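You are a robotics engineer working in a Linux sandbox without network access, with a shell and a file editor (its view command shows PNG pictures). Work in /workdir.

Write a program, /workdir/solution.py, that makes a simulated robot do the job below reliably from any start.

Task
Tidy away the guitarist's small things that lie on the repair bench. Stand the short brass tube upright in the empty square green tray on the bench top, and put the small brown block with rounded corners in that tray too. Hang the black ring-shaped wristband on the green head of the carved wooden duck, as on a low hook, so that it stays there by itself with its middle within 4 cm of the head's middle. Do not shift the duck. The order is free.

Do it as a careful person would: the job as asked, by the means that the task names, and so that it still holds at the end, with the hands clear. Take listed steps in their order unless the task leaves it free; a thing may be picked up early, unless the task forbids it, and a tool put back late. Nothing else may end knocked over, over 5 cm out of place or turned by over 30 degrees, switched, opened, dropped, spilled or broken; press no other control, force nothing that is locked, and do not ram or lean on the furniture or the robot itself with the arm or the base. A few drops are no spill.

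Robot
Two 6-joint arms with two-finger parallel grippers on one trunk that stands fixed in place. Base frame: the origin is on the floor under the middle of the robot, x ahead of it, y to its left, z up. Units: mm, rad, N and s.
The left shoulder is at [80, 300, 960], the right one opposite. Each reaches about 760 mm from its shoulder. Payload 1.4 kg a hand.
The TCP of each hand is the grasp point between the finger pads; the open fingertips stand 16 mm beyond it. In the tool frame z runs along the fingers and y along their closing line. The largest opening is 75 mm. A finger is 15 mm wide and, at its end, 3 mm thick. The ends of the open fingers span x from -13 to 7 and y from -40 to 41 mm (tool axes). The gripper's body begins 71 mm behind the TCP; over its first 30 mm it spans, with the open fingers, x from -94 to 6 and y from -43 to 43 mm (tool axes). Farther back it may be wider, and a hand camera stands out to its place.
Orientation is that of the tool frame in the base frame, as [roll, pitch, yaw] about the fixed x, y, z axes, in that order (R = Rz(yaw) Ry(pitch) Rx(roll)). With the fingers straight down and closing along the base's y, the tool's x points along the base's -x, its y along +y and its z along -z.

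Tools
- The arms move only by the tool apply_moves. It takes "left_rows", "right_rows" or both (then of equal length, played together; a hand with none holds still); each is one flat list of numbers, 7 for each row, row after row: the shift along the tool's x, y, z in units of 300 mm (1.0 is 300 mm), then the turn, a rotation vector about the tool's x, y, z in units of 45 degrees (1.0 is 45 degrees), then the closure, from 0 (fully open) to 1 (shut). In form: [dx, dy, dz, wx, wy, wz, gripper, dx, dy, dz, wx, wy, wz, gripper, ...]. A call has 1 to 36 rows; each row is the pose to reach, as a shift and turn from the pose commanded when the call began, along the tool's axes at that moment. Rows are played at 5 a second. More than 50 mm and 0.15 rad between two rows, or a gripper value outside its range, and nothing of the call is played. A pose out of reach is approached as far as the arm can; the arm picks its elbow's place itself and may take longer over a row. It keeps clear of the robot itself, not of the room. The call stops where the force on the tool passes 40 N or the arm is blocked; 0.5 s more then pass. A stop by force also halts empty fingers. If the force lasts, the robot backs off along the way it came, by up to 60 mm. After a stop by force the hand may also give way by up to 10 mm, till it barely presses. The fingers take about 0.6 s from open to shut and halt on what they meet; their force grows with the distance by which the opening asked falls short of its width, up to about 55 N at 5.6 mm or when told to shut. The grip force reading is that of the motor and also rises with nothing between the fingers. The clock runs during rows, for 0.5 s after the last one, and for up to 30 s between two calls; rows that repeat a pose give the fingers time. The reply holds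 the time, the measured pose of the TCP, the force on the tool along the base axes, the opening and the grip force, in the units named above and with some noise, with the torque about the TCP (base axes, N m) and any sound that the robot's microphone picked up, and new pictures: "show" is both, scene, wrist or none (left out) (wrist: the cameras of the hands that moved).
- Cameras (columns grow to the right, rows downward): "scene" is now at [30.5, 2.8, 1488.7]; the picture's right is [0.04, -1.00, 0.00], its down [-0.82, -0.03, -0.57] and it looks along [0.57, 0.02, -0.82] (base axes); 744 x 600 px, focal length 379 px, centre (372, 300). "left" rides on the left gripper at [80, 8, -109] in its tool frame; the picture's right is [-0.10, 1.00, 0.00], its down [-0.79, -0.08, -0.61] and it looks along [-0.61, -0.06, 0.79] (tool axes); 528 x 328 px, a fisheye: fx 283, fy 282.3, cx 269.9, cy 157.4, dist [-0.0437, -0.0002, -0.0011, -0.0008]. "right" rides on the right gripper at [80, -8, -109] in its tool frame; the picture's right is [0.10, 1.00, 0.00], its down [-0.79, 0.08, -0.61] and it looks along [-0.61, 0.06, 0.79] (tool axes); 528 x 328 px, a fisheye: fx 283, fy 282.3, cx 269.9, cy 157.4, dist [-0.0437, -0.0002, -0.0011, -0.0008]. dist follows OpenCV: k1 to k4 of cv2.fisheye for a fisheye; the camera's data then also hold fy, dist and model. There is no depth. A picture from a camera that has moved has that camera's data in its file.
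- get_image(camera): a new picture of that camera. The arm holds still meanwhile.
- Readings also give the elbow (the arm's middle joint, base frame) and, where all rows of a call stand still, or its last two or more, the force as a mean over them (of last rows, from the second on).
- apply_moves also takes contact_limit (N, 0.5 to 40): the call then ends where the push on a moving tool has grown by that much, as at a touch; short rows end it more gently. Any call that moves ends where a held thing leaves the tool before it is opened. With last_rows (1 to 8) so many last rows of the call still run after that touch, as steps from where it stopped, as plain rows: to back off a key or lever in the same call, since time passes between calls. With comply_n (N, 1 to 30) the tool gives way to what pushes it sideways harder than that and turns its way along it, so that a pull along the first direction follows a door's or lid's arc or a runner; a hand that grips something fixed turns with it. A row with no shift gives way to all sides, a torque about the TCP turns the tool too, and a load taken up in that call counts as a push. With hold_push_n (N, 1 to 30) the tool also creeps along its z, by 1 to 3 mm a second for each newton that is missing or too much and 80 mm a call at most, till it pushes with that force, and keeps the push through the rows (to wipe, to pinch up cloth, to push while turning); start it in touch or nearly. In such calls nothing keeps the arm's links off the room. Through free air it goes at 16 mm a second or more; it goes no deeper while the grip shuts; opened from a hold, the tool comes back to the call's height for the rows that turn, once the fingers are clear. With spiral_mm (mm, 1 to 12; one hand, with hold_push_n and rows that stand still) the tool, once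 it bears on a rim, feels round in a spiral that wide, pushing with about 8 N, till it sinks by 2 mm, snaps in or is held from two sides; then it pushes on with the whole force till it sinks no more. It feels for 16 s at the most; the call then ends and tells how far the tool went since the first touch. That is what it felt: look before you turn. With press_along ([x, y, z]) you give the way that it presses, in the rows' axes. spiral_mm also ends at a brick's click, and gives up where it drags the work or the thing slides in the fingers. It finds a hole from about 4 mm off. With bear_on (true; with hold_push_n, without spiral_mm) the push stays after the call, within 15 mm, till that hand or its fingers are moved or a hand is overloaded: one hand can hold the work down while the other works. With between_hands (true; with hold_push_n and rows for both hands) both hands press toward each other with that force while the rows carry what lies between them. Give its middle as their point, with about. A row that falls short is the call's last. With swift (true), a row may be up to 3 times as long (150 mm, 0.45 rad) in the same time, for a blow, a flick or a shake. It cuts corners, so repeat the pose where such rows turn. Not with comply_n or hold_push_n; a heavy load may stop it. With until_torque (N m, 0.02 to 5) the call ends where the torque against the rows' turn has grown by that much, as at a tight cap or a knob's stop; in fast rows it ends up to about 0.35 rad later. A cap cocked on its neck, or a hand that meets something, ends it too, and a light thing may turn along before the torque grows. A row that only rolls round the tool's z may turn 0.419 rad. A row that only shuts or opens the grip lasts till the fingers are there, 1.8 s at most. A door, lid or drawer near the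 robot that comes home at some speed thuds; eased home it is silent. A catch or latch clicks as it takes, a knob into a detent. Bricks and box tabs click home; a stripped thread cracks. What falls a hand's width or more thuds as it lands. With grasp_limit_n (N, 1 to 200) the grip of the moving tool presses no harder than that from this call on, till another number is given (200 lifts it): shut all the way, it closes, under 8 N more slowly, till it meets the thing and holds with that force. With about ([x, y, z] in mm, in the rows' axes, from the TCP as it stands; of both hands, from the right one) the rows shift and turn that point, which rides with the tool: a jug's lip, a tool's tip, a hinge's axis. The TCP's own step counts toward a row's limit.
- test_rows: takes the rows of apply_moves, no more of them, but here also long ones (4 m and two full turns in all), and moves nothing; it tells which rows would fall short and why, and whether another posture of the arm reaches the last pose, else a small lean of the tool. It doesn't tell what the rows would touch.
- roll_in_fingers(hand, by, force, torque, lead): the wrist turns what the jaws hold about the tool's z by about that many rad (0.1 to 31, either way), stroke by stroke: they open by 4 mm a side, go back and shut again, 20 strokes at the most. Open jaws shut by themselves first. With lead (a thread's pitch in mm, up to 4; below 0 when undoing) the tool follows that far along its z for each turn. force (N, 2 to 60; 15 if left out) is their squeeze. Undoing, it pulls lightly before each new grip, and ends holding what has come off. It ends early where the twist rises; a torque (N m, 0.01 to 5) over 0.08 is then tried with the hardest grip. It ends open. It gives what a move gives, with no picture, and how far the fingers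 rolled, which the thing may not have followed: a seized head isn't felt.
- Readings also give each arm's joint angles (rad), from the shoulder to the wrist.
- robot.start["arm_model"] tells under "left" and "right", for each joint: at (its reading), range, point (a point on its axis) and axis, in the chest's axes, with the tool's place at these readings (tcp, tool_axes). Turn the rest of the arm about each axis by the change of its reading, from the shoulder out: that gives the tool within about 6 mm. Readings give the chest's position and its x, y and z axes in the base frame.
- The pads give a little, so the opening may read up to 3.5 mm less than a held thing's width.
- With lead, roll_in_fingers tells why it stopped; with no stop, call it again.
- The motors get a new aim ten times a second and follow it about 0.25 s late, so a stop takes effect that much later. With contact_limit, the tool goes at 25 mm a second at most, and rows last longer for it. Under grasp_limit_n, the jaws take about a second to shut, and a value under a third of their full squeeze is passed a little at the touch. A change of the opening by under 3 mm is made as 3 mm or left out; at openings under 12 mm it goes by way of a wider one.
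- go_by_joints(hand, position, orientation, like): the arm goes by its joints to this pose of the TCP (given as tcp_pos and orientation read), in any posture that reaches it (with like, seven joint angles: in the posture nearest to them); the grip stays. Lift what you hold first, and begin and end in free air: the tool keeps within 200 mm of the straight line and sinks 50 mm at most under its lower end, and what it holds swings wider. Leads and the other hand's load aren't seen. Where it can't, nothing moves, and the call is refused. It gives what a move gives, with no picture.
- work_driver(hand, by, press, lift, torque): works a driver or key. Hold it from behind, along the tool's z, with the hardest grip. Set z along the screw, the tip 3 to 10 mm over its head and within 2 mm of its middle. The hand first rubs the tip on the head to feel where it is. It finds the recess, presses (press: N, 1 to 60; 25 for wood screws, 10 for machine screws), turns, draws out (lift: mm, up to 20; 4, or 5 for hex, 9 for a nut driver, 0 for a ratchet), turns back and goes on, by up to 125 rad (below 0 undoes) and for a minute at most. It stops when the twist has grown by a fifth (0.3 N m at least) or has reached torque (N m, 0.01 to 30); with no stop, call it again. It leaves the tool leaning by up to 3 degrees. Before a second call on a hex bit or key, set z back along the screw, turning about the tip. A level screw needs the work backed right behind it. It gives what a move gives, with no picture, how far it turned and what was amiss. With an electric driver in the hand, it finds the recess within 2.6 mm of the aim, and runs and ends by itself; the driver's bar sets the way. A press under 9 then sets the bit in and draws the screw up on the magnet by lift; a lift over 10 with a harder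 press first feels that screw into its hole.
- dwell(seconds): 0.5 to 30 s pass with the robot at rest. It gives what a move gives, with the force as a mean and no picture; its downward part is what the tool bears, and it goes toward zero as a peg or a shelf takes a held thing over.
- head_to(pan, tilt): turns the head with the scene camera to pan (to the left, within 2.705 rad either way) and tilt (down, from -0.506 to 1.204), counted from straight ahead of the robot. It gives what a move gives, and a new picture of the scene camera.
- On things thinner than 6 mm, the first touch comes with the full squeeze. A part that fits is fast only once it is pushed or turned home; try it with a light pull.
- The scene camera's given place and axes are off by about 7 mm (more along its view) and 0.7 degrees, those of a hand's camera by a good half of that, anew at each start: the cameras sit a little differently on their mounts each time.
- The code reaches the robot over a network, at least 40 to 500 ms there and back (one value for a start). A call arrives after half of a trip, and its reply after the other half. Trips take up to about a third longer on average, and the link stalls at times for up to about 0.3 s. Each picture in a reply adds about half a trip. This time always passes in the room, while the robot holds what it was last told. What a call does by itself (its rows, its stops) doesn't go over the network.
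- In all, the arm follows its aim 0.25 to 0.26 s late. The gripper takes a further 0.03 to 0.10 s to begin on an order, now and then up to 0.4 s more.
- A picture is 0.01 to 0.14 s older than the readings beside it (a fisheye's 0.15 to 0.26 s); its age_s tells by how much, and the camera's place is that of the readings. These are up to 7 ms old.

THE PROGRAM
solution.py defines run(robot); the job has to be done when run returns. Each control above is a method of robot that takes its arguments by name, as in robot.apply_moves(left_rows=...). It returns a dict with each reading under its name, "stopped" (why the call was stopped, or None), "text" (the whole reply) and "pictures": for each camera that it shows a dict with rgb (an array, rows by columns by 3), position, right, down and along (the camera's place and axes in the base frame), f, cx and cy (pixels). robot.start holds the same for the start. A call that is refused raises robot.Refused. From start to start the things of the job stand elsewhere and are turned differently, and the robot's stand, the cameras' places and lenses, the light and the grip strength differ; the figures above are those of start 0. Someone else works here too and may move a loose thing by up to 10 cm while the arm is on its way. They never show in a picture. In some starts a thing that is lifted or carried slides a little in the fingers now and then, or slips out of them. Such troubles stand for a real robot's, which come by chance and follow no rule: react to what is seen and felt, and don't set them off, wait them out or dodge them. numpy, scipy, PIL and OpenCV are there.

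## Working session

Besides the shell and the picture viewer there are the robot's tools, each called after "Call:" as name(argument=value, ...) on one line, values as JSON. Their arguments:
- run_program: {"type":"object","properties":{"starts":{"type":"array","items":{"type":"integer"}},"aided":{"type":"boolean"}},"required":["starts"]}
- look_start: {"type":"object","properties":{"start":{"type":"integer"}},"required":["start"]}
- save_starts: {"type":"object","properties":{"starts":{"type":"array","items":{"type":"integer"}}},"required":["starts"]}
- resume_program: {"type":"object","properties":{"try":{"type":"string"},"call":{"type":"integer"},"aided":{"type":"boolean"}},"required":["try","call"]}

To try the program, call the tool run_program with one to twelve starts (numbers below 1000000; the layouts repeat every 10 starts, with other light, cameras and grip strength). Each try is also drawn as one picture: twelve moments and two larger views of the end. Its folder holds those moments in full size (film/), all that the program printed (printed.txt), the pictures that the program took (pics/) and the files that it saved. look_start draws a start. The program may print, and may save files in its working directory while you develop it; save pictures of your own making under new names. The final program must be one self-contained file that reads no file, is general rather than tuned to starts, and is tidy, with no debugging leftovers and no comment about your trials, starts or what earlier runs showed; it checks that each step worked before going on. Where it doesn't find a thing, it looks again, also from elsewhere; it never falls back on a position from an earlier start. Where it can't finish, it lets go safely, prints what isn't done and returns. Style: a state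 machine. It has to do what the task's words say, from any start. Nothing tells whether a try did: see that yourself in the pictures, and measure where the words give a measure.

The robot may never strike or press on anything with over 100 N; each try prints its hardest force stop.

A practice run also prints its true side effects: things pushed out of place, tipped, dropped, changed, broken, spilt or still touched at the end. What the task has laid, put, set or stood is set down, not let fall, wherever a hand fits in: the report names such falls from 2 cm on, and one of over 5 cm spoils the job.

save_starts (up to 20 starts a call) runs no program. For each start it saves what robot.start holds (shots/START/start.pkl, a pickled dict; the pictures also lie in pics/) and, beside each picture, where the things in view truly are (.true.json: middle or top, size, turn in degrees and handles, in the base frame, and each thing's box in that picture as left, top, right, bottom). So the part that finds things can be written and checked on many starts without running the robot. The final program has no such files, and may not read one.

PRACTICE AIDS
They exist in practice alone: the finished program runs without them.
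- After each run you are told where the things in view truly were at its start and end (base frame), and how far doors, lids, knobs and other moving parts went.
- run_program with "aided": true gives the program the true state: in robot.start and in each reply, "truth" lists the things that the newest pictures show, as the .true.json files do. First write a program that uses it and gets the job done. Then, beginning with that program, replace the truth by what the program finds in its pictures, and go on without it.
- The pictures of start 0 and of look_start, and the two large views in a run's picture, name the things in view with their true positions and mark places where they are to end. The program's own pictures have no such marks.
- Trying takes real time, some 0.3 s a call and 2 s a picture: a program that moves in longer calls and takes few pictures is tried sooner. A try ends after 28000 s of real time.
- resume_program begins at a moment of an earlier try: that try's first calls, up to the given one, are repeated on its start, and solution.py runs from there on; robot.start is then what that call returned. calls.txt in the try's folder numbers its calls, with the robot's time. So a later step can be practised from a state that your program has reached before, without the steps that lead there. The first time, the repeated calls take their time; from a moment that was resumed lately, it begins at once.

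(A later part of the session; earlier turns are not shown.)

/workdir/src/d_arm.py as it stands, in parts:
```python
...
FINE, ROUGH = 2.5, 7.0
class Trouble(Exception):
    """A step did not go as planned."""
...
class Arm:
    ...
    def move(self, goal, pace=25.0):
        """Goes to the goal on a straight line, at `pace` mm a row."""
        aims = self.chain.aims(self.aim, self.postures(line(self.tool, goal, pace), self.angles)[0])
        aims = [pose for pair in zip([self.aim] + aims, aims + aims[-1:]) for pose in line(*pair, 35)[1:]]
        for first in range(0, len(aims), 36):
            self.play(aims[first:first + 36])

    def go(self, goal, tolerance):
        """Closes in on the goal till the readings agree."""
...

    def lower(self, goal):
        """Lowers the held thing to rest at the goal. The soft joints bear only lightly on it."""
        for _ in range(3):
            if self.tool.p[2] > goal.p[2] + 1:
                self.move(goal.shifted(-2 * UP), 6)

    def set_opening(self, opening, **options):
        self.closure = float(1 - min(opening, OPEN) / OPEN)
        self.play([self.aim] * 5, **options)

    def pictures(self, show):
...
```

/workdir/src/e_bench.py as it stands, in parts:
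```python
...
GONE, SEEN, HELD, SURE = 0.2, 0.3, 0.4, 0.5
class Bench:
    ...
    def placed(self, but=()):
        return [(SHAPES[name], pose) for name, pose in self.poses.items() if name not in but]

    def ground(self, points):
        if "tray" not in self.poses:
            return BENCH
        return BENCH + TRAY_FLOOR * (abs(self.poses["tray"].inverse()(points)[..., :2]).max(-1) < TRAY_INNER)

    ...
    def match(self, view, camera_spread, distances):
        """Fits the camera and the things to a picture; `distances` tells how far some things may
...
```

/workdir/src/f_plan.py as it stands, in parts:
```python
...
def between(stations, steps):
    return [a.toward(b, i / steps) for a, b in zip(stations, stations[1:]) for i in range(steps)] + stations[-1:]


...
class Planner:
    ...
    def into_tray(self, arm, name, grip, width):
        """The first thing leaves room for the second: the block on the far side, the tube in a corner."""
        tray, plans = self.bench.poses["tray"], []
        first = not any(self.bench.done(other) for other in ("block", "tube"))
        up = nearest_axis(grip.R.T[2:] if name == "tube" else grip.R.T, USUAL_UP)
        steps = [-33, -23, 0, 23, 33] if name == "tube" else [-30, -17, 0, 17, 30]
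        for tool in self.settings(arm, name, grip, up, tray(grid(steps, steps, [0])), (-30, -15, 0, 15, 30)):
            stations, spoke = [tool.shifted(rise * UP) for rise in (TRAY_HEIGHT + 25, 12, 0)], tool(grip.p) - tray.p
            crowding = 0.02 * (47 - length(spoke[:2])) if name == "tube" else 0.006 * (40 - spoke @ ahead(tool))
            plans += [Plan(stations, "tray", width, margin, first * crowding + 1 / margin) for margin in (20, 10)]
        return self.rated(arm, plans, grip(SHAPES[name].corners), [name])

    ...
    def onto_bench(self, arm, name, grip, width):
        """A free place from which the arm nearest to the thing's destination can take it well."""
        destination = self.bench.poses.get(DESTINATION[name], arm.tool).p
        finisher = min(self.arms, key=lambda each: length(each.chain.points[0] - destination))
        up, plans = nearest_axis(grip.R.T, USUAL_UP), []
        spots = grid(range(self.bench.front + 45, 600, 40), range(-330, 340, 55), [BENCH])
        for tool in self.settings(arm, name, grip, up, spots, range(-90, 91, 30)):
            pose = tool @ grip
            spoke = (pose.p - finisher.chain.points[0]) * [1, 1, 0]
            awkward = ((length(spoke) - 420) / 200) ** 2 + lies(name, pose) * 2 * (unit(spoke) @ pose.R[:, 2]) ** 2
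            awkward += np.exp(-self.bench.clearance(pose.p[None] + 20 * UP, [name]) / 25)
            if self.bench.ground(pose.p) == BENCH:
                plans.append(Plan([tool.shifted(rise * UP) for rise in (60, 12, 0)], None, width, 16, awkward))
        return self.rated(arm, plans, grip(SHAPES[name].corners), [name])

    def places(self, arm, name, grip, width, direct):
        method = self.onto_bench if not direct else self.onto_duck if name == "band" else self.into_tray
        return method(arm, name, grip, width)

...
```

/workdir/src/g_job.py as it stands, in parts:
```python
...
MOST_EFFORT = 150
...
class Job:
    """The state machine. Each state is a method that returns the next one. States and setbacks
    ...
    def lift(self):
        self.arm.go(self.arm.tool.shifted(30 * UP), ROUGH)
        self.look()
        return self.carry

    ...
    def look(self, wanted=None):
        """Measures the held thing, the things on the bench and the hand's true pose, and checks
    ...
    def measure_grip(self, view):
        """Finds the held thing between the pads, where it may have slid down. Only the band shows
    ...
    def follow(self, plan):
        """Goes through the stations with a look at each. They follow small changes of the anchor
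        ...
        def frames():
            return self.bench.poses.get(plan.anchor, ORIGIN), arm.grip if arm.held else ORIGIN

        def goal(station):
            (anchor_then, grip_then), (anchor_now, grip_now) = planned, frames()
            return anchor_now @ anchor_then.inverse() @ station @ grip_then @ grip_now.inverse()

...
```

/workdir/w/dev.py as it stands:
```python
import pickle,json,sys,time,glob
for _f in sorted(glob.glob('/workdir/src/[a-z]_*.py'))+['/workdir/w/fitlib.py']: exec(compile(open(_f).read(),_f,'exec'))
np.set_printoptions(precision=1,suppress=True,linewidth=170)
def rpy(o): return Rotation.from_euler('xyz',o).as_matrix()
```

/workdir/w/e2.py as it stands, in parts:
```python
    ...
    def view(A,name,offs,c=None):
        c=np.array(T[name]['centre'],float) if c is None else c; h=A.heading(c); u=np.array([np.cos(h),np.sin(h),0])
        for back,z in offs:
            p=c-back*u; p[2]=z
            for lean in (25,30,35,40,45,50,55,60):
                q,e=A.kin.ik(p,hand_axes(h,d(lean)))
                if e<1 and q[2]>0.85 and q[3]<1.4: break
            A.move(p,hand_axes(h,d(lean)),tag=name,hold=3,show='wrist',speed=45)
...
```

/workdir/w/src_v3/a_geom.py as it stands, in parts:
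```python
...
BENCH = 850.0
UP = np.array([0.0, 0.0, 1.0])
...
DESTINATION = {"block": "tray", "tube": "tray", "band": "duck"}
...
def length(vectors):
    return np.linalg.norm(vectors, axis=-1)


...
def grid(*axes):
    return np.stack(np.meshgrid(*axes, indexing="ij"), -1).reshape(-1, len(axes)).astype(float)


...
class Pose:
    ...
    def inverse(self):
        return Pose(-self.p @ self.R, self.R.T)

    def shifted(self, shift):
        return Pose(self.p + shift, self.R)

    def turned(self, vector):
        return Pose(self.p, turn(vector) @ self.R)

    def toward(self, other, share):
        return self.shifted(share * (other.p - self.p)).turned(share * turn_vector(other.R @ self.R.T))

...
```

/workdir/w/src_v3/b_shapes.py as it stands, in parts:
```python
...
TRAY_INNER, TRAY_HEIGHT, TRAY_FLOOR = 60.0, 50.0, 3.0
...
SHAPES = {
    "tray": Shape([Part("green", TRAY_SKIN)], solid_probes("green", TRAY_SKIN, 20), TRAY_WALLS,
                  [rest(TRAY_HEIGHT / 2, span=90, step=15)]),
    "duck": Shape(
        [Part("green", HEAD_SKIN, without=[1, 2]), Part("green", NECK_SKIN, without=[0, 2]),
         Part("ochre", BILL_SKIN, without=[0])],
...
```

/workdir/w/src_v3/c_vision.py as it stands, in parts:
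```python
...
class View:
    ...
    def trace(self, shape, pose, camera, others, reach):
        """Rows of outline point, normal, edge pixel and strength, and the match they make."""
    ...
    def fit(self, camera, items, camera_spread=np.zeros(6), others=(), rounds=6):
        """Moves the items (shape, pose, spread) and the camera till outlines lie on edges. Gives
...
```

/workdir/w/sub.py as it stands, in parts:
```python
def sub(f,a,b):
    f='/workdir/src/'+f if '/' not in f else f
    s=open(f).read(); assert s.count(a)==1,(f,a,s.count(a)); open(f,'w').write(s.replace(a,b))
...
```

```bash
cd /workdir && cat src/g_job.py; cat w/log.py; cat w/mk.sh; cat w/ev4.py; cat w/sub.py
```

```text
# ---------------------------------------------------------------- the job

GRIP_FORCE = 30
HEAD_POSES = ((0.0, 0.9), (0.3, 0.8), (-0.3, 0.8))
SWINGS = (25, 0, 45)
SCENE_SPREAD = spread_of(5, 0.5)
MOST_EFFORT = 150
UNDONE = {"block": "the block is not in the tray", "tube": "the tube does not stand in the tray",
          "band": "the wristband does not hang on the duck's head"}


class Job:
    """The state machine. Each state is a method that returns the next one. States and setbacks
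    count as effort; after too much of it, a held thing is put down and the job ends."""

    def __init__(self, robot):
        self.robot = robot
        self.arms = [Arm(robot, "right"), Arm(robot, "left")]
        self.bench = Bench()
        self.planner = Planner(self.bench, self.arms)
        self.arm, self.name, self.plan = self.arms[0], None, None
        self.trail, self.surveyed, self.effort = [], False, 0

    def run(self):
        state = self.survey
        while state and self.effort < MOST_EFFORT + 45:
            self.effort += 1
            try:
                state = state()
            except (Trouble, self.robot.Refused) as trouble:
                print(f"{state.__name__}: {trouble}")
                self.effort += 5
                state = self.recover if self.effort < MOST_EFFORT + 25 else self.abandon
        undone = [text for name, text in UNDONE.items() if not self.bench.done(name)]
        print("Not done: " + "; ".join(undone) if undone else "Done.")

    # ---- states

    def survey(self):
        """Looks over the bench with the head, and with the hands for what that does not show."""
        if self.arm.held and self.scan(HEAD_POSES[:1]):
            return self.carry
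        for arm in self.arms:
            self.park(arm)
        self.scan(HEAD_POSES)
        for arm, swing in [(arm, swing) for swing in SWINGS for arm in self.arms]:
            if self.bench.lost and not arm.held:
                self.overlook(arm, swing)
                self.park(arm)
        self.surveyed = not self.arm.held
        return self.carry if self.arm.held else self.choose

    def choose(self):
        """Decides on the next thing and the hand for it; a detour by the bench is the last resort."""
        names = [name for name, destination in DESTINATION.items() if self.effort < MOST_EFFORT
                 and not self.bench.done(name) and not self.bench.lost & {name, destination}]
        if not self.surveyed and (self.bench.lost or not names):
            return self.survey
        for direct in (True, False):
            options = []
            for name in names:
                risk, arm, pick = self.planner.transfer(name, direct)
                options += [(risk + 0.15 * len(options), name, arm, pick)] if pick else []
                if risk < 0.9:
                    break
            if options:
                _, self.name, self.arm, self.plan = min(options, key=lambda each: each[0])
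                return self.approach
        return None if self.surveyed else self.survey

    def approach(self):
        self.surveyed = False
        for arm in self.arms:
            if arm is not self.arm:
                self.park(arm)
        if self.arm.mount is None:
            if not any(self.overlook(self.arm, swing) for swing in SWINGS):
                raise Trouble(f"the {self.arm.side} hand's camera does not show the things")
            return self.choose
        self.arm.set_opening(self.plan.opening)
        return self.grasp if self.follow(self.plan) else self.choose

    def grasp(self):
        arm, width = self.arm, self.plan.width
        arm.set_opening(0, grasp_limit_n=GRIP_FORCE)
        if not max(1.5, width - 6) < arm.opening < width + 6:
            raise Trouble(f"the fingers closed to {arm.opening:.0f} mm on the {self.name}")
        arm.grip = arm.tool.inverse() @ self.bench.poses.pop(self.name)
        arm.grip.p[1] = np.sign(arm.grip.p[1]) * BAND_MIDDLE if self.name == "band" else 0
        arm.held, arm.held_width, self.trail = self.name, arm.opening, []
        return self.lift

    def lift(self):
        self.arm.go(self.arm.tool.shifted(30 * UP), ROUGH)
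        self.look()
        return self.carry

    def carry(self):
        """Takes the held thing to its destination or, failing that, to a free place."""
        arm = self.arm
        direct = self.effort < MOST_EFFORT and DESTINATION[arm.held] not in self.bench.lost
        load = arm, arm.held, arm.grip, arm.held_width
        plans = (direct and self.planner.places(*load, True)) or self.planner.places(*load, False)
        if not plans:
            raise Trouble(f"there is no place for the {arm.held}")
        self.plan = plans[0]
        return self.release if self.follow(self.plan) else self.carry

    def release(self):
        arm, name = self.arm, self.arm.held
        pose = arm.tool @ arm.grip
        if self.plan.anchor != "duck":
            pose.R = levelled(pose.R, nearest_axis(np.eye(3), pose.R[2]))
            pose.p[2] += self.bench.ground(pose.p) - pose(SHAPES[name].corners)[:, 2].min()
        self.bench.poses[name], arm.held = pose, None
        arm.set_opening(self.plan.opening)
        self.withdraw()
        self.look(name)
        return self.choose

    def recover(self):
        """Takes the hand back into free air, and looks at the bench anew."""
        arm = self.arm
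        if self.plan:
            self.planner.failures.append(self.plan.stations[-1])
        arm.note(self.robot.dwell(seconds=1))
        if arm.slipped:
            self.bench.lost.add(arm.held)
            arm.held = None
        if not arm.held and arm.closure == 1:
            arm.set_opening(arm.opening + 14)
        self.withdraw()
        return self.survey

    def abandon(self):
        """The last resort: lowers a held thing till it rests on something, lets go and rises."""
        arm = self.arm
        if arm.held:
            arm.lower(arm.tool.shifted((BENCH - arm.tool(arm.load)[:, 2].min()) * UP))
            arm.held = None
            arm.set_opening(arm.opening + 14)
        arm.go(arm.tool.shifted(80 * UP), ROUGH)

    # ---- looking

    def scene_view(self, picture):
        view = View(picture, camera_pose(picture))
        view.screens += [(solid, view.camera.inverse()) for arm in self.arms for solid in arm.bulk()]
        return view

    def scan(self, head_poses):
        """Turns the head till it has shown where everything is, and tells whether it has."""
        for pan, tilt in head_poses:
            view = self.scene_view(self.robot.head_to(pan=pan, tilt=tilt)["pictures"]["scene"])
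            if self.bench.front is None:
                self.bench.find_front(view)
            self.bench.explore(view, SCENE_SPREAD, set(SHAPES) - {self.arm.held})
            if not self.bench.lost:
                return True
        return False

    def overlook(self, arm, swing):
        """Looks over the bench from above, and searches for lost things. The fingertips show how
        the camera sits, and the things how the hand stands. Tells whether enough of them show."""
        heading = -arm.outward * swing * DEG
        position = (arm.chain.points[0] + 370 * yawed(heading)[:, 0]) * [1, 1, 0] + (BENCH + 205) * UP
        arm.set_opening(OPEN)
        self.travel(arm, Pose(position, hand_axes(heading, 28 * DEG)))
        picture, mount = arm.pictures("wrist")[arm.side], arm.mount
        view = View(picture, arm.tool @ mount if mount else camera_pose(picture))
        if mount is None:
            view.camera, _ = view.fit(view.camera, [(OPEN_TIPS, arm.tool, np.zeros(6))], spread_of(6, 0.3))
            mount = arm.tool.inverse() @ view.camera
        view.add_fingers(arm.tool, arm.opening)
        view.aim(self.bench.placed(self.bench.lost))
        view.camera, matches = self.bench.match(view, spread_of(10, 2), {})
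        if sum(match.quality > SEEN for match in matches.values()) < (1 if arm.mount else 2):
            return False
        self.bench.explore(view, spread_of(5, 1), set(self.bench.lost))
        arm.mount = mount
        arm.sight(view.camera)
        return True

    def look(self, wanted=None):
        """Measures the held thing, the things on the bench and the hand's true pose, and checks
        with the head that nothing has been moved. Tells whether the wanted thing shows."""
        arm, lost = self.arm, set(self.bench.lost)
        pictures = arm.pictures("both")
        view = View(pictures[arm.side], arm.tool @ arm.mount)
        view.add_fingers(arm.tool, arm.opening)
        if arm.held:
            self.measure_grip(view)
        shown = self.bench.track(view, arm.doubt(), {wanted: 5})
        if shown:
            arm.sight(view.camera)
        self.bench.check(self.scene_view(pictures["scene"]), SCENE_SPREAD, dict.fromkeys(SHAPES, 4))
        if self.bench.lost - lost:
            raise Trouble(f"the {min(self.bench.lost - lost)} is not where it was")
        return wanted is None or wanted in shown

    def measure_grip(self, view):
        """Finds the held thing between the pads, where it may have slid down. Only the band shows
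        well how it has turned there."""
        arm, shape = self.arm, SHAPES[self.arm.held]
        others = [(each, arm.tool.inverse() @ pose) for each, pose in self.bench.placed(self.bench.lost)]
        spread = np.array([2, 1, 2, 0.02, 0.1 if arm.held == "band" else 0.02, 0.02])

        def fitted(drop, angle):
            grip = arm.grip.turned([0, angle, 0]).shifted(-drop * arm.tool.R[2] * [1, 0, 1])
            return view.fit(arm.mount, [(shape, grip, spread)], others=others)[1][0]

        if view.trace(shape, arm.grip, arm.mount, others, 2)[1].visible > 0.55:
            best = fitted(0, 0)
            if best.quality < HELD:
                angles = [0, -0.35, 0.35] if arm.held == "band" else [0]
                matches = [fitted(*change) for change in grid(range(-6, 37, 6), angles)]
                best = max([best] + matches, key=lambda match: match.quality * (match.visible > 0.45))
            if best.quality > HELD:
                arm.grip = best.pose
        view.screens += [(solid, arm.mount.inverse() @ arm.grip) for solid in shape.solids]

    # ---- moving

    def fly_over(self, arm, goal):
        up, over = self.planner.route(arm, goal)
        arm.go(up, ROUGH)
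        arm.move(over)

    def travel(self, arm, goal):
        self.fly_over(arm, goal)
        arm.go(goal, ROUGH)

    def park(self, arm):
        """Takes a hand out of the head's view; with a load it stays over the bench."""
        x, y, height = (self.bench.front + 50, 450, 110) if arm.held else (300, 400, 190)
        goal = Pose([x, arm.outward * y, BENCH + height], hand_axes(arm.outward * 22 * DEG, 20 * DEG))
        if arm.tool.gap(goal)[0] > 30:
            self.travel(arm, goal)

    def follow(self, plan):
        """Goes through the stations with a look at each. They follow small changes of the anchor
        and the grip; after a large one the hand withdraws, and the answer is False."""
        def frames():
            return self.bench.poses.get(plan.anchor, ORIGIN), arm.grip if arm.held else ORIGIN

        def goal(station):
            (anchor_then, grip_then), (anchor_now, grip_now) = planned, frames()
            return anchor_now @ anchor_then.inverse() @ station @ grip_then @ grip_now.inverse()

        arm, first, last = self.arm, plan.stations[0], plan.stations[-1]
        planned = frames()
        self.fly_over(arm, first)
        if arm.tool.p[2] > first.p[2] + 30:
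            self.look(plan.anchor)
        for station in plan.stations[:-1] if arm.held else plan.stations:
            for _ in range(3):
                arm.go(goal(station), ROUGH if station is first else FINE)
                if not self.look(plan.anchor) and station is first:
                    self.bench.lost.add(plan.anchor)
                    raise Trouble(f"the hand's camera does not show the {plan.anchor}")
                distance, angle = station.gap(goal(station))
                if distance > 12 or angle > 8 * DEG:
                    self.withdraw()
                    return False
                if station is first or arm.tool.gap(goal(station))[0] < FINE + 1:
                    break
            self.trail.append(arm.tool)
        if arm.held:
            arm.lower(goal(last))
        return True

    def withdraw(self):
        """Goes back the way that the hand came."""
        trail, self.trail = self.trail, []
        for pose in trail[::-1]:
            if pose.p[2] > self.arm.tool.p[2] + 20:
                self.arm.go(pose, 4.5)


def run(robot):
    Job(robot).run()
# development logging wrapper
import pickle,time,traceback
np.set_printoptions(precision=1,suppress=True,linewidth=200)
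LIMIT=globals().get('LIMIT',700)
LOG=open('log.txt','w'); CALLS=open('moves.txt','w'); SNAP=[]; LAST={'t':0,'truth':[],'n':0}
def say(*a): print(f"{LAST['t']:5.0f}",*a,file=LOG,flush=True)
class Spy:
    def __init__(s,r): s._r=r; s.start=r.start; s.Refused=r.Refused; s.n=0
    def __getattr__(s,k):
        f=getattr(s._r,k)
        def g(**kw):
            rep=f(**kw); s.n+=1; LAST['t']=rep.get('time_s',0); LAST['n']=s.n; LAST['rep']=rep
            if rep.get('pictures'): LAST['truth']=rep.get('truth',[])
            if rep.get('stopped'): say('STOP',f'c{s.n}',rep['stopped'])
            for side in ('left','right'):
                if side+'_rows' in kw:
                    r=np.reshape(kw[side+'_rows'],(-1,7)); R=Rotation.from_euler('xyz',rep[side+'_orientation']).as_matrix()
                    print(s.n,f"{LAST['t']:.0f}",side[0],len(r),'cmd',R@r[-1,:3]*300,'at',rep[side+'_tcp_pos'],'F',rep[side+'_ft_force'],'w',rep[side+'_grip_width'],file=CALLS,flush=True)
            for l in rep['text'].split('\n'):
                if 'sound' in l or 'heard' in l: say('SOUND',f'c{s.n}',l)
            return rep
        return g
def flat(p): return None if p is None else (p.p.copy(),p.R.copy())
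def tru(n):
    for t in LAST['truth']:
        if NAMES.get(t['name'])==n and 'centre' in t: return t
_vi=View.__init__; _match=Bench.match; _mg=Job.measure_grip; _search=Bench.search; DEPTH=[0]
def vi(s,picture,camera): _vi(s,picture,camera); s.pic=picture
def match(s,*a):
    r=_match(s,*a); LAST['m']=r[1]; LAST['cam']=r[0]
    for n,m in r[1].items():
        if m.visible>.5 and m.quality<GONE: say(f'    gone {n} {m.quality:.2f}/{m.visible:.1f}')
    return r
def search(s,view,name):
    m=_search(s,view,name); say(f'    search {name} {m.quality:.2f}/{m.visible:.1f}','' if m.pose is None else f'{m.pose.p} up{m.pose.R[2]}'); return m
def spy(name):
    f=getattr(Bench,name)
    def g(s,view,spread,wanted):
        if DEPTH[0]: return f(s,view,spread,wanted)
        j=LAST['job']; a=LAST.get('arm',j.arm); c0=view.camera; t0=time.process_time(); scene=view.fisheye is None
        SNAP.append(dict(kind=name,pic=view.pic,camera=flat(c0),spread=spread,wanted=list(wanted),poses={n:flat(p) for n,p in s.poses.items()},lost=set(s.lost),opening=a.opening,mount=flat(a.mount),tool=flat(a.tool),held=a.held,grip=flat(a.grip),truth=LAST['truth'],call=LAST['n'],
            screens=[(so.normals,so.offsets,flat(p)) for so,p in view.screens] if scene else []))
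        DEPTH[0]=1
        try: r=f(s,view,spread,wanted)
        finally: DEPTH[0]=0
        T=truth(LAST['truth']); c1=LAST['cam']; SNAP[-1].update(after={n:flat(p) for n,p in s.poses.items()},camera_after=flat(c1))
        w=[n for n in wanted if n in s.poses][:1] if len(wanted)==1 else []
        say(f"  {'watch' if name=='check' else 'scene' if scene else 'look'}#{len(SNAP)-1} c{LAST['n']}",'' if scene else f'd{c1.p-c0.p} {length(turn_vector(c1.R@c0.R.T))/DEG:.1f}',
            ' '.join(f"{n}:{m.quality:.2f}/{m.visible:.1f}" for n,m in LAST['m'].items() if m.visible>.15),'LOST '+','.join(s.lost) if s.lost else '',
            *[f'{n}@{s.poses[n].p}'+(f' e{s.poses[n].p-T[n].p}' if n in T else '') for n in w],f'{time.process_time()-t0:.1f}s'); return r
    setattr(Bench,name,g)
for _n in ('check','track','explore'): spy(_n)
def mg(s,view):
    arm=s.arm; g=arm.grip; _mg(s,view); sc=view.screens; view.screens=sc[:3]
    m=view.trace(SHAPES[arm.held],arm.grip,arm.mount,[(e,arm.tool.inverse()@p) for e,p in s.bench.placed()],2)[1]; W=arm.tool@arm.grip; t=tru(arm.held); view.screens=sc
    say('    grip',arm.grip.p,'SAME' if g is arm.grip else f'd{arm.grip.p-g.p} {turn_vector(arm.grip.R@g.R.T)/DEG}',f'q{m.quality:.2f}/{m.visible:.1f} w{arm.opening} at',W.p,f'tilt{np.arccos(min(1,abs(W.R[2,2])))/DEG:.0f}',(t['centre'],t['tilt']) if t else '')
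_ov=Job.overlook
def ov(s,arm,swing):
    LAST['arm']=arm
    try: r=_ov(s,arm,swing)
    finally: del LAST['arm']
    say('  overlook',arm.side,swing,r,'flaws',arm.flaws[:6]/DEG,arm.flaws[6:9],'mount',arm.mount and arm.mount.p); return r
View.__init__=vi; Bench.match=match; Bench.search=search; Job.measure_grip=mg; Job.overlook=ov
def wrap(name):
    f=getattr(Job,name)
    def g(s):
        if LAST['t']>LIMIT: say('CUT'); return None
        t0=time.process_time(); say(name.upper(),f"c{LAST.get('n')}")
        try: r=f(s)
        except Exception as e: say('  TROUBLE',repr(e)); raise
        p=s.plan
        if name in('choose','carry') and p and r and r.__name__!='survey':
            t=p.stations[-1]; say(f'  plan {s.name} {s.arm.side} {p.anchor} risk {p.risk:.2f} open {p.opening:.0f} at',t.p,f'lean {np.arctan2(t.R[:,2]@ahead(t),-t.R[2,2])/DEG:.0f} head {np.arctan2(*ahead(t)[1::-1])/DEG:.0f} {time.process_time()-t0:.1f}s', 'err' if name=='carry' else '', s.arm.tool.p-t.p if name=='carry' else '')
        return r
    g.__name__=name; setattr(Job,name,g)
for _n in ('survey','choose','approach','grasp','lift','carry','release','recover','abandon'): wrap(_n)
def run(robot):
    job=Job(Spy(robot)); LAST['job']=job
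    try: job.run()
    except Exception: say(traceback.format_exc()); raise
    finally:
        say('END',f'effort {job.effort}',{n:bool(job.bench.done(n)) for n in DESTINATION},[(n,tru(n)['centre'],tru(n)['tilt']) for n in SHAPES if tru(n)]); pickle.dump(SNAP,open('snap.pkl','wb'))
#!/bin/bash
cd /workdir; cat src/[a-z]_*.py w/fitlib.py "$@" > solution.py
# sequential in-hand eval on snapshots of runs
exec(open('/workdir/w/snap.py').read().split("if __name__")[0])
class O: pass
verbose='-v' in sys.argv; ERR={}
for d in [a for a in sys.argv[1:] if a!='-v']:
    S=load(d); prev=None; grip=None
    for i,s in enumerate(S):
        if s['kind']!='track' or s['pic'].get('dist') is None or s['mount'] is None: continue
        n=s['held']; mount=P(s['mount']); tool=P(s['camera_after'])@mount.inverse()
        if not n: prev=(s,tool); grip=None; continue
        if grip is None:
            grip=P(s['grip'])
            if n!='block':
                g=prev[1].inverse()@P(prev[0]['after'][n]); g.p[1]=np.sign(g.p[1])*BAND_MIDDLE if n=='band' else 0; grip=g
            T0=truth(prev[0]['truth']); off=(P(prev[0]['after'][n]).p-T0[n].p)*[1,1,0] if n in T0 else 0; cnt=0
        cnt+=1
        if cnt>5: continue
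        j=O(); j.arm=a=O(); a.held=n; a.tool=P(s['tool']); a.mount=mount; a.grip=grip; j.bench=Bench(); j.bench.poses={k:P(p) for k,p in s['poses'].items()}; j.bench.lost=s['lost']
        v=mkview(s); t0=time.time(); Job.measure_grip(j,v); dt=time.time()-t0; same=a.grip is grip; grip=a.grip; v.screens=v.screens[:3]
        m=v.trace(SHAPES[n],grip,mount,[(e,a.tool.inverse()@p) for e,p in j.bench.placed()],2)[1]
        t=[t for t in s['truth'] if NAMES.get(t['name'])==n]
        if not t: continue
        T=truth(s['truth']); k=[k for k in ('tray','duck') if k in T and k in s['after'] and k in s['wanted']]
        o=(P(s['after'][k[0]]).p-T[k[0]].p)*[1,1,0] if k else off
        W=tool@grip; e=W.p-o-t[0]['centre']; tilt=np.arccos(min(1,abs(W.R[2,2])))/DEG; ea=e@ahead(tool); ERR.setdefault(n,[]).append((abs(ea),abs(e[2]),abs(tilt-t[0]['tilt'])))
        if verbose or abs(ea)>4.5 or abs(e[2])>3.5 or abs(tilt-t[0]['tilt'])>4: print(d[5:],i,n,'SAME' if same else '    ',f'q{m.quality:.2f}/{m.visible:.1f} ahead {ea:.1f} z {e[2]:.1f} tilt {tilt:.0f}/{t[0]["tilt"]} {dt:.1f}s')
for n,E in ERR.items(): print(n,len(E),np.percentile(E,[50,90,100],axis=0).T.round(1).tolist())
def sub(f,a,b):
    f='/workdir/src/'+f if '/' not in f else f
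    s=open(f).read(); assert s.count(a)==1,(f,a,s.count(a)); open(f,'w').write(s.replace(a,b))
def between(f,a,b,new):
    f='/workdir/src/'+f if '/' not in f else f
    s=open(f).read(); i=s.index(a); j=s.index(b,i); open(f,'w').write(s[:i]+new+s[j:])
```

```bash
cd /workdir && cp -r src w/src_v4 && ls runs | sed 's/_.*//' | uniq -c | tail -8 && cat w/snap.py | head -40 && time python3 w/ev4.py runs/018_* runs/019_* runs/017_* 2>&1 | tail -60
```

```text
     10 012
      1 013
      2 014
      2 015
      2 016
      2 017
      3 018
     10 019
# usage: python3 w/snap.py RUNDIR cols scale idx[:crop-on-name] ...   (overlay of poses after the look)
exec(open('/workdir/w/dev.py').read())
def P(t): return None if t is None else Pose(*t)
def load(d): return pickle.load(open(d+'/snap.pkl','rb'))
def mkview(s,after=False):
    v=View(s['pic'],P(s['camera_after'] if after else s['camera']))
    if v.fisheye is not None:
        if after and s['mount'] is not None: tool=v.camera@P(s['mount']).inverse()
        else: tool=P(s['tool'])
        if s['mount'] is not None: v.add_fingers(tool,s['opening'])
    return v
def render(s,scale=1,crop=None,size=(130,100),overlay=True,colour=None):
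    v=mkview(s,True); items=[(SHAPES[n],P(p)) for n,p in s['after'].items()]
    if s['held'] and v.fisheye is not None: items.append((SHAPES[s['held']],v.camera@P(s['mount']).inverse()@P(s['grip'])))
    rgb=s['pic']['rgb']
    if colour: rgb=np.repeat((v.colours[colour]*255).astype(np.uint8)[...,None],3,2)
    im=draw(v,rgb,items if overlay else [],scale=scale)
    if crop:
        T=truth(s['truth'])
        c=v.project((T[crop] if crop in T else P(s['after'][crop])).p)*scale
        w,h=size[0]*scale,size[1]*scale
        im=cv2.getRectSubPix(im,(int(w),int(h)),(float(round(c[0])),float(round(c[1]))))
    elif v.fisheye is None: im=cv2.resize(im[int(110*scale):int(438*scale),int(108*scale):int(636*scale)],(int(528*scale),int(328*scale)))
    if v.fisheye is not None: im=im[::-1,::-1].copy()
    return im
def sheet(ims,cols,out='/workdir/w/sheet.png'):
    ims=[cv2.resize(i,ims[0].shape[1::-1]) for i in ims]
    while len(ims)%cols: ims.append(np.zeros_like(ims[0]))
    cv2.imwrite(out,np.vstack([np.hstack(ims[i:i+cols]) for i in range(0,len(ims),cols)]))
if __name__=='__main__':
    S=load(sys.argv[1]); cols=int(sys.argv[2]); sc=float(sys.argv[3]); ims=[]
    for a in sys.argv[4:]:
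        f=a.split(':')+['','']; i=int(f[0])
        im=render(S[i],sc,f[1] or None,overlay=f[2]=='' ,colour=f[2] if f[2] not in ('','-') else None)
        cv2.putText(im,a,(4,14),0,0.5,(255,255,255),1); ims.append(im)
    sheet(ims,cols)
Traceback (most recent call last):
  File "/workdir/w/ev4.py", line 6, in <module>
    S=load(d); prev=None; grip=None
  File "<string>", line 4, in load
FileNotFoundError: [Errno 2] No such file or directory: 'runs/018_start30/snap.pkl'
real	0m0.490s
user	0m0.576s
sys	0m0.071s
```

```bash
cd /workdir && ls runs/01[4-9]_*/snap.pkl; time python3 w/ev4.py $(dirname $(ls runs/01[6-9]_*/snap.pkl)) 2>&1 | tail -70
```

```text
runs/014_start31/snap.pkl
runs/014_start33/snap.pkl
runs/019_start40/snap.pkl
runs/019_start41/snap.pkl
runs/019_start42/snap.pkl
runs/019_start43/snap.pkl
runs/019_start44/snap.pkl
runs/019_start45/snap.pkl
runs/019_start46/snap.pkl
runs/019_start47/snap.pkl
runs/019_start48/snap.pkl
runs/019_start49/snap.pkl
019_start40 12 block      q0.72/0.8 ahead -4.3 z 1.6 tilt 2/7 0.0s
019_start40 14 block SAME q0.66/0.4 ahead -2.8 z 0.3 tilt 1/6 0.0s
019_start41 37 band      q0.71/0.7 ahead 4.8 z -2.0 tilt 12/12 0.0s
019_start42 17 block      q0.45/0.9 ahead -4.9 z 2.6 tilt 2/1 0.0s
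019_start44 10 block      q0.44/0.9 ahead -4.7 z 1.6 tilt 0/1 0.0s
019_start44 14 block SAME q0.30/0.4 ahead -4.7 z -0.7 tilt 2/1 0.0s
019_start44 34 tube SAME q0.38/0.1 ahead 5.6 z -3.4 tilt 6/6 0.0s
019_start44 36 tube SAME q0.68/0.1 ahead 5.5 z -4.0 tilt 7/7 0.0s
019_start44 55 band      q0.74/0.7 ahead 5.1 z -2.7 tilt 13/14 0.0s
019_start44 57 band      q0.75/0.8 ahead 4.7 z -2.5 tilt 14/14 0.0s
019_start45 12 block      q0.58/0.8 ahead -4.7 z 0.2 tilt 3/1 0.0s
019_start46 10 block      q0.49/0.9 ahead 1.9 z -0.6 tilt 5/0 0.0s
019_start46 14 block      q0.59/0.8 ahead 4.4 z -4.6 tilt 11/4 0.0s
019_start46 16 block SAME q0.47/0.3 ahead 7.4 z -5.8 tilt 9/1 0.0s
019_start46 18 block SAME q0.56/0.4 ahead 7.4 z -6.1 tilt 9/0 0.0s
019_start46 40 tube      q0.66/1.0 ahead -5.3 z 0.2 tilt 2/5 0.0s
019_start46 66 band      q0.75/0.7 ahead 6.0 z -2.7 tilt 14/14 0.0s
019_start48 28 tube      q0.74/0.6 ahead 4.5 z -2.6 tilt 2/1 0.0s
019_start48 30 tube      q0.73/0.6 ahead 5.1 z -4.9 tilt 8/9 0.0s
019_start48 32 tube SAME q0.34/0.1 ahead 8.2 z -5.3 tilt 8/9 0.0s
019_start48 34 tube SAME q0.36/0.1 ahead 8.8 z -4.8 tilt 9/10 0.0s
019_start49 21 block      q0.67/1.0 ahead -6.5 z 0.2 tilt 2/4 0.0s
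block 39 [[2.1, 4.8, 7.4], [0.9, 2.6, 6.1], [0.8, 4.9, 8.6]]
tube 34 [[1.7, 5.4, 8.8], [1.0, 3.8, 5.3], [0.5, 1.2, 3.8]]
band 40 [[1.8, 4.0, 6.0], [0.8, 2.3, 2.7], [0.3, 0.7, 1.0]]
real	0m5.264s
user	0m4.978s
sys	0m0.313s
```

```bash
cd /workdir && cat > w/ev5.py <<'EOF'
# variants of measure_grip
import sys
src=open('/workdir/w/ev4.py').read()
head,body=src.split("class O: pass")
exec(head)
def make(spread_t,rot,gain,ref):
    def mg(self, view):
        arm, shape = self.arm, SHAPES[self.arm.held]
        tool=arm.tool; cam=tool@arm.mount; others=self.bench.placed(self.bench.lost)
        r=0.1 if arm.held=='band' else rot
        spread=np.r_[spread_t,r,r,0.02]
        def fitted(drop,angle):
            return view.fit(cam,[(shape,(tool@arm.grip.turned([0,angle,0])).shifted(-drop*UP),spread)],others=others)[1][0]
        here=view.trace(shape,tool@arm.grip,cam,others,2)[1]
        if here.visible>0.55:
            best=fitted(0,0)
            if best.quality<HELD:
                angles=[0,-.35,.35] if arm.held=='band' else [0]
                ms=[fitted(*c) for c in grid(range(-6,37,6),angles)]
                best=max([best]+ms,key=lambda m:m.quality*(m.visible>.45))
            if best.quality>max(HELD,here.quality+gain): arm.grip=tool.inverse()@best.pose
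    return mg
sys.argv=sys.argv[:1]+[f'runs/019_start{i}' for i in range(40,50)]+['runs/014_start31','runs/014_start33']
body="class O: pass"+body.replace("if verbose or abs(ea)>4.5 or abs(e[2])>3.5 or abs(tilt-t[0]['tilt'])>4:","if SHOW and (abs(ea)>4.5 or abs(e[2])>3.5 or abs(tilt-t[0]['tilt'])>4):")
for args in [([2,2,2],.02,9,0),([2,2,2],.02,-1,0),([.5,.5,3],.02,-1,0),([.25,.25,3],.01,-1,0),([.25,.25,3],.03,-1,0),([1,1,3],.02,.2,0),([.5,.5,3],.02,.2,0),([2,2,3],.05,.25,0)]:
    Job.measure_grip=make(*args); print(args); SHOW=False
    exec(body)
EOF
python3 w/ev5.py
```

```text
([2, 2, 2], 0.02, 9, 0)
block 56 [[0.7, 3.9, 6.0], [1.0, 4.1, 28.5], [0.6, 3.4, 6.4]]
tube 42 [[1.4, 3.8, 7.0], [1.7, 19.4, 23.0], [0.6, 1.9, 5.5]]
band 48 [[0.8, 2.7, 3.2], [1.1, 2.3, 2.9], [0.5, 2.0, 3.2]]
([2, 2, 2], 0.02, -1, 0)
block 56 [[2.1, 6.4, 7.4], [0.9, 4.4, 6.7], [1.1, 4.3, 8.6]]
tube 42 [[1.6, 5.3, 8.9], [0.9, 3.4, 5.3], [0.5, 1.2, 3.7]]
band 48 [[1.5, 3.7, 6.0], [0.9, 2.1, 2.7], [0.3, 0.6, 0.9]]
([0.5, 0.5, 3], 0.02, -1, 0)
block 56 [[1.0, 3.6, 6.2], [0.8, 2.5, 8.7], [1.4, 2.8, 3.6]]
tube 42 [[1.4, 3.0, 4.4], [1.1, 3.7, 5.3], [0.6, 2.0, 4.0]]
band 48 [[1.0, 3.6, 5.4], [1.1, 2.3, 2.6], [0.3, 0.6, 1.3]]
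([0.25, 0.25, 3], 0.01, -1, 0)
block 56 [[0.8, 3.6, 6.1], [0.8, 2.6, 8.8], [0.9, 3.0, 4.9]]
tube 42 [[1.3, 4.0, 6.9], [1.2, 5.4, 23.0], [0.6, 1.9, 4.8]]
band 48 [[1.0, 3.5, 4.4], [1.2, 2.2, 2.8], [0.3, 0.9, 2.3]]
([0.25, 0.25, 3], 0.03, -1, 0)
block 56 [[0.9, 3.6, 6.2], [0.9, 2.8, 8.8], [1.8, 2.9, 6.0]]
tube 42 [[1.3, 3.7, 6.6], [1.2, 5.0, 5.6], [0.5, 2.8, 4.0]]
band 48 [[1.0, 3.5, 4.4], [1.2, 2.2, 2.8], [0.3, 0.9, 2.3]]
([1, 1, 3], 0.02, 0.2, 0)
block 56 [[0.7, 3.5, 6.0], [0.8, 1.8, 3.9], [0.6, 3.2, 3.8]]
tube 42 [[1.3, 2.6, 4.2], [1.1, 2.7, 3.5], [0.6, 1.1, 2.8]]
band 48 [[1.1, 3.7, 4.6], [1.1, 2.2, 2.5], [0.2, 0.9, 1.3]]
([0.5, 0.5, 3], 0.02, 0.2, 0)
block 56 [[0.7, 3.4, 6.0], [0.8, 1.8, 3.9], [0.6, 3.0, 3.4]]
tube 42 [[1.4, 3.6, 6.1], [1.2, 3.2, 3.5], [0.6, 1.1, 2.3]]
band 48 [[0.9, 3.6, 4.1], [1.2, 2.4, 2.8], [0.3, 1.0, 1.4]]
([2, 2, 3], 0.05, 0.25, 0)
block 56 [[0.7, 3.9, 6.0], [0.7, 1.8, 3.9], [0.5, 2.9, 3.6]]
tube 42 [[1.7, 5.2, 9.0], [1.3, 3.2, 5.3], [0.6, 1.5, 2.1]]
band 48 [[1.5, 3.9, 5.1], [1.0, 2.1, 2.6], [0.3, 0.7, 1.3]]
```

```bash
cd /workdir && cat > /tmp/e.py <<'EOF'
exec(open('/workdir/w/sub.py').read())
between('g_job.py','    def measure_grip','    # ---- moving','''    def measure_grip(self, view):
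        """Finds out whether the held thing has slid down between the pads. Only the band shows
        well how it has turned there."""
        arm, shape, others = self.arm, SHAPES[self.arm.held], self.bench.placed(self.bench.lost)
        pitch, angles = (0.1, [0, -0.35, 0.35]) if arm.held == "band" else (0.02, [0])

        def fitted(drop, angle):
            pose = (arm.tool @ arm.grip.turned([0, angle, 0])).shifted(-drop * UP)
            return view.fit(view.camera, [(shape, pose, np.array([1, 1, 3, pitch, pitch, 0.02]))], others=others)[1][0]

        _, before = view.trace(shape, arm.tool @ arm.grip, view.camera, others, 2)
        if before.visible > 0.55:
            best = fitted(0, 0)
            if best.quality < HELD:
                matches = [fitted(*change) for change in grid(range(-6, 37, 6), angles)]
                best = max([best] + matches, key=lambda match: match.quality * (match.visible > 0.45))
            if best.quality > max(HELD, before.quality + 0.2):
                arm.grip = arm.tool.inverse() @ best.pose
        view.screens += [(solid, arm.mount.inverse() @ arm.grip) for solid in shape.solids]

''')
between('g_job.py','    def lift(self):','    def release','''    def lift(self):
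        """Lifts the thing a little. One that slides far in the fingers is put back, to be taken anew."""
        arm, grip = self.arm, self.arm.grip
        arm.go(arm.tool.shifted(30 * UP), ROUGH)
        self.look()
        if length(arm.grip.p - grip.p) < 10:
            return self.carry
        self.put_down()
        return self.release

    def carry(self):
        """Takes the held thing to its destination or, failing that, to a free place."""
        arm = self.arm
        self.tries += 1
        direct = self.tries < 5 and self.effort < MOST_EFFORT and DESTINATION[arm.held] not in self.bench.lost
        load = arm, arm.held, arm.grip, arm.held_width
        plans = (direct and self.planner.places(*load, True)) or self.planner.places(*load, False)
        if not plans:
            raise Trouble(f"there is no place for the {arm.held}")
        self.plan = plans[0]
        return self.release if self.follow(self.plan) else self.carry

''')
sub('g_job.py','arm.held, arm.held_width, self.trail = self.name, arm.opening, []','arm.held, arm.held_width, self.tries = self.name, arm.opening, 0')
sub('g_job.py','self.trail, self.surveyed, self.effort = [], False, 0','self.trail, self.surveyed, self.effort, self.tries = [], False, 0, 0')
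sub('g_job.py','''        planned = frames()
''','''        planned, self.trail = frames(), []
''')
sub('g_job.py','''            arm.lower(arm.tool.shifted((BENCH - arm.tool(arm.load)[:, 2].min()) * UP))
''','''            self.put_down()
''')
sub('g_job.py','''    def withdraw(self):''','''    def put_down(self):
        """Lowers the held thing straight down, till it rests on something."""
        load = self.arm.tool(self.arm.load)
        self.arm.lower(self.arm.tool.shifted((self.bench.ground(load.mean(0)) - load[:, 2].min()) * UP))

    def withdraw(self):''')
between('d_arm.py','    def lower(self','    def set_opening','''    def lower(self, goal):
        """Lowers the held thing in short steps, till it is at the goal or comes to rest sooner.
        The soft joints bear only lightly on it."""
        heights = [np.inf, np.inf, self.tool.p[2]]
        while goal.p[2] + 1 < heights[-1] < heights[-3] - 3:
            share = min(1, 14 / (heights[-1] - goal.p[2] + 2))
            self.move(self.tool.toward(goal.shifted(-2 * UP), share), 6)
            heights.append(self.tool.p[2])

''')
sub('f_plan.py','(TRAY_HEIGHT + 25, 12, 0)','(TRAY_HEIGHT + 25, 26, 0)')
sub('f_plan.py','(60, 12, 0)','(60, 30, 0)')
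EOF
python3 /tmp/e.py; cat w/h1.py; cat w/p1.py; python3 w/h1.py runs/019_start4{0,1,4,6,2}
```

```text
exec(open('/workdir/w/snap.py').read().split("if __name__")[0])
for d in sys.argv[1:]:
    S=load(d); print(d); D0=None
    for i,s in enumerate(S):
        if s['kind']!='track' or s['pic'].get('dist') is None: continue
        if s['held']=='band' or (D0 is not None and 'band' in s['wanted']):
            T=truth(s['truth'])
            if 'duck' not in T or 'band' not in T or length(T['band'].p-T['duck'].p)>70: continue
            D0=D0 or T['duck']; tb=[t for t in s['truth'] if t['name']=='wristband'][0]
            est=P(s['after']['duck']).inverse()@P(s['camera_after'])@P(s['mount']).inverse()@P(s['grip']) if s['held'] else None
            print('  ',i,'c',s['call'],'duck moved',T['duck'].p-D0.p,f'{turn_vector(T["duck"].R@D0.R.T)[2]/DEG:.0f}','band rel true',T['duck'].inverse()(T['band'].p),tb['tilt'],'est',est and est.p)
exec(open('w/dev.py').read())
class R: pass
for s in range(10):
    r=R(); r.start=pickle.load(open(f'shots/{s}/start.pkl','rb')); job=Job(r)
    log=pickle.load(open(f'runs/004_start{s if s>4 else s+10}/log.pkl','rb')); T=truth([l[4] for l in log if l[0]=='head'][0]['truth'])
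    job.bench.poses=T; job.bench.lost=set(); job.bench.front=422; line=''
    for n in DESTINATION:
        t0=time.time(); risk,arm,p=job.planner.transfer(n,True)
        if p is None: line+=f'{n} NONE | '; continue
        t=p.stations[-1]; g=t.inverse()@T[n]; pl=job.planner.places(arm,n,g,p.width,True)[0]; P=pl.stations[-1]@g; L=T[DESTINATION[n]].inverse()@P
        line+=f'{n} {arm.side[0]} {p.risk:.2f}+{pl.risk:.2f} {p.kind} h{np.arctan2(*ahead(t)[1::-1])/DEG:.0f} o{p.opening:.0f}/{pl.opening:.0f} {L.p[:2].round()} t{np.arccos(min(1,L.R[2,2]))/DEG:.0f} {time.time()-t0:.1f}s| '; T[n]=P
    print(s,line)
runs/019_start40
   49 c 87 duck moved [0. 0. 0.] 0 band rel true [ 9.2 -7.  50.7] 14 est [11.4 -6.4 51.3]
   51 c 89 duck moved [0. 0. 0.] 0 band rel true [ 6.2 -2.  26.7] 14 est [ 8.6 -1.8 28.3]
   53 c 91 duck moved [0. 0. 0.] 0 band rel true [2.2 1.  9.7] 14 est [5.4 1.  9.7]
   55 c 94 duck moved [-1.  -0.7  0. ] 2 band rel true [ 2.1 -2.4 13.7] 13 est [ 5.9 -2.  12.8]
   57 c 101 duck moved [-2.9 -1.4  0. ] 4 band rel true [ -2.1  -2.4 -13.3] 34 est None
runs/019_start41
   31 c 57 duck moved [0. 0. 0.] 0 band rel true [ 9.2 -4.  44.7] 12 est [ 9.7 -3.9 46.5]
   33 c 59 duck moved [0. 0. 0.] 0 band rel true [ 4.2 -3.  26.7] 12 est [ 6.3 -2.7 27.3]
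   35 c 61 duck moved [0. 0. 0.] 0 band rel true [ 1.2  0.  10.7] 12 est [ 4.4  0.2 10.1]
   37 c 63 duck moved [ 0.  -0.9  0. ] 1 band rel true [ 1.2 -1.2 12.7] 12 est [ 6.  -1.3 10.7]
   39 c 69 duck moved [-3.  -0.7  0. ] 2 band rel true [ -1.9  -2.2 -12.3] 34 est None
runs/019_start44
   51 c 89 duck moved [0. 0. 0.] 0 band rel true [10.2 -6.  47.7] 14 est [11.9 -5.7 48.7]
   53 c 92 duck moved [0. 0. 0.] 0 band rel true [ 7.2  0.  29.7] 13 est [ 9.  -0.8 31.7]
   55 c 94 duck moved [0. 0. 0.] 0 band rel true [ 1.2 -1.  10.7] 14 est [6.4 0.  7.9]
   57 c 97 duck moved [-2.  -0.7  0. ] 2 band rel true [ 2.1 -3.4 14.7] 14 est [ 6.7 -2.7 12.2]
   59 c 102 duck moved [-2.  -0.7  0. ] 2 band rel true [ -2.9  -2.2 -12.3] 35 est None
runs/019_start46
   60 c 129 duck moved [0. 0. 0.] 0 band rel true [ 9.2 -3.  47.7] 14 est [10.6 -2.7 48.5]
   62 c 131 duck moved [0. 0. 0.] 0 band rel true [ 5.2  0.  25.7] 14 est [ 7.5 -0.8 27.3]
   64 c 133 duck moved [0. 0. 0.] 0 band rel true [ 2.2 -1.   8.7] 13 est [ 5.8 -0.9  7.5]
   66 c 135 duck moved [-1.   0.1  0. ] 1 band rel true [ 1.2 -2.2 11.7] 14 est [ 7.2 -0.8  9. ]
   68 c 137 duck moved [-2.9 -0.6  0. ] 3 band rel true [ 2.  -2.5 13.7] 14 est [ 6.7 -2.3 12.4]
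   70 c 144 duck moved [-4.9 -1.4  0. ] 4 band rel true [ -2.1  -2.4 -12.3] 32 est None
runs/019_start42
   56 c 97 duck moved [0. 0. 0.] 0 band rel true [12.2 -4.  41.7] 19 est [13.  -4.3 43.2]
   58 c 99 duck moved [0. 0. 0.] 0 band rel true [ 9.2 -2.  24.7] 18 est [10.  -2.1 27. ]
   60 c 101 duck moved [0. 0. 0.] 0 band rel true [3.2 0.  8.7] 18 est [ 5.  -0.5 10.3]
   62 c 105 duck moved [0. 0. 0.] 0 band rel true [ -2.8  -3.  -11.3] 30 est None
```

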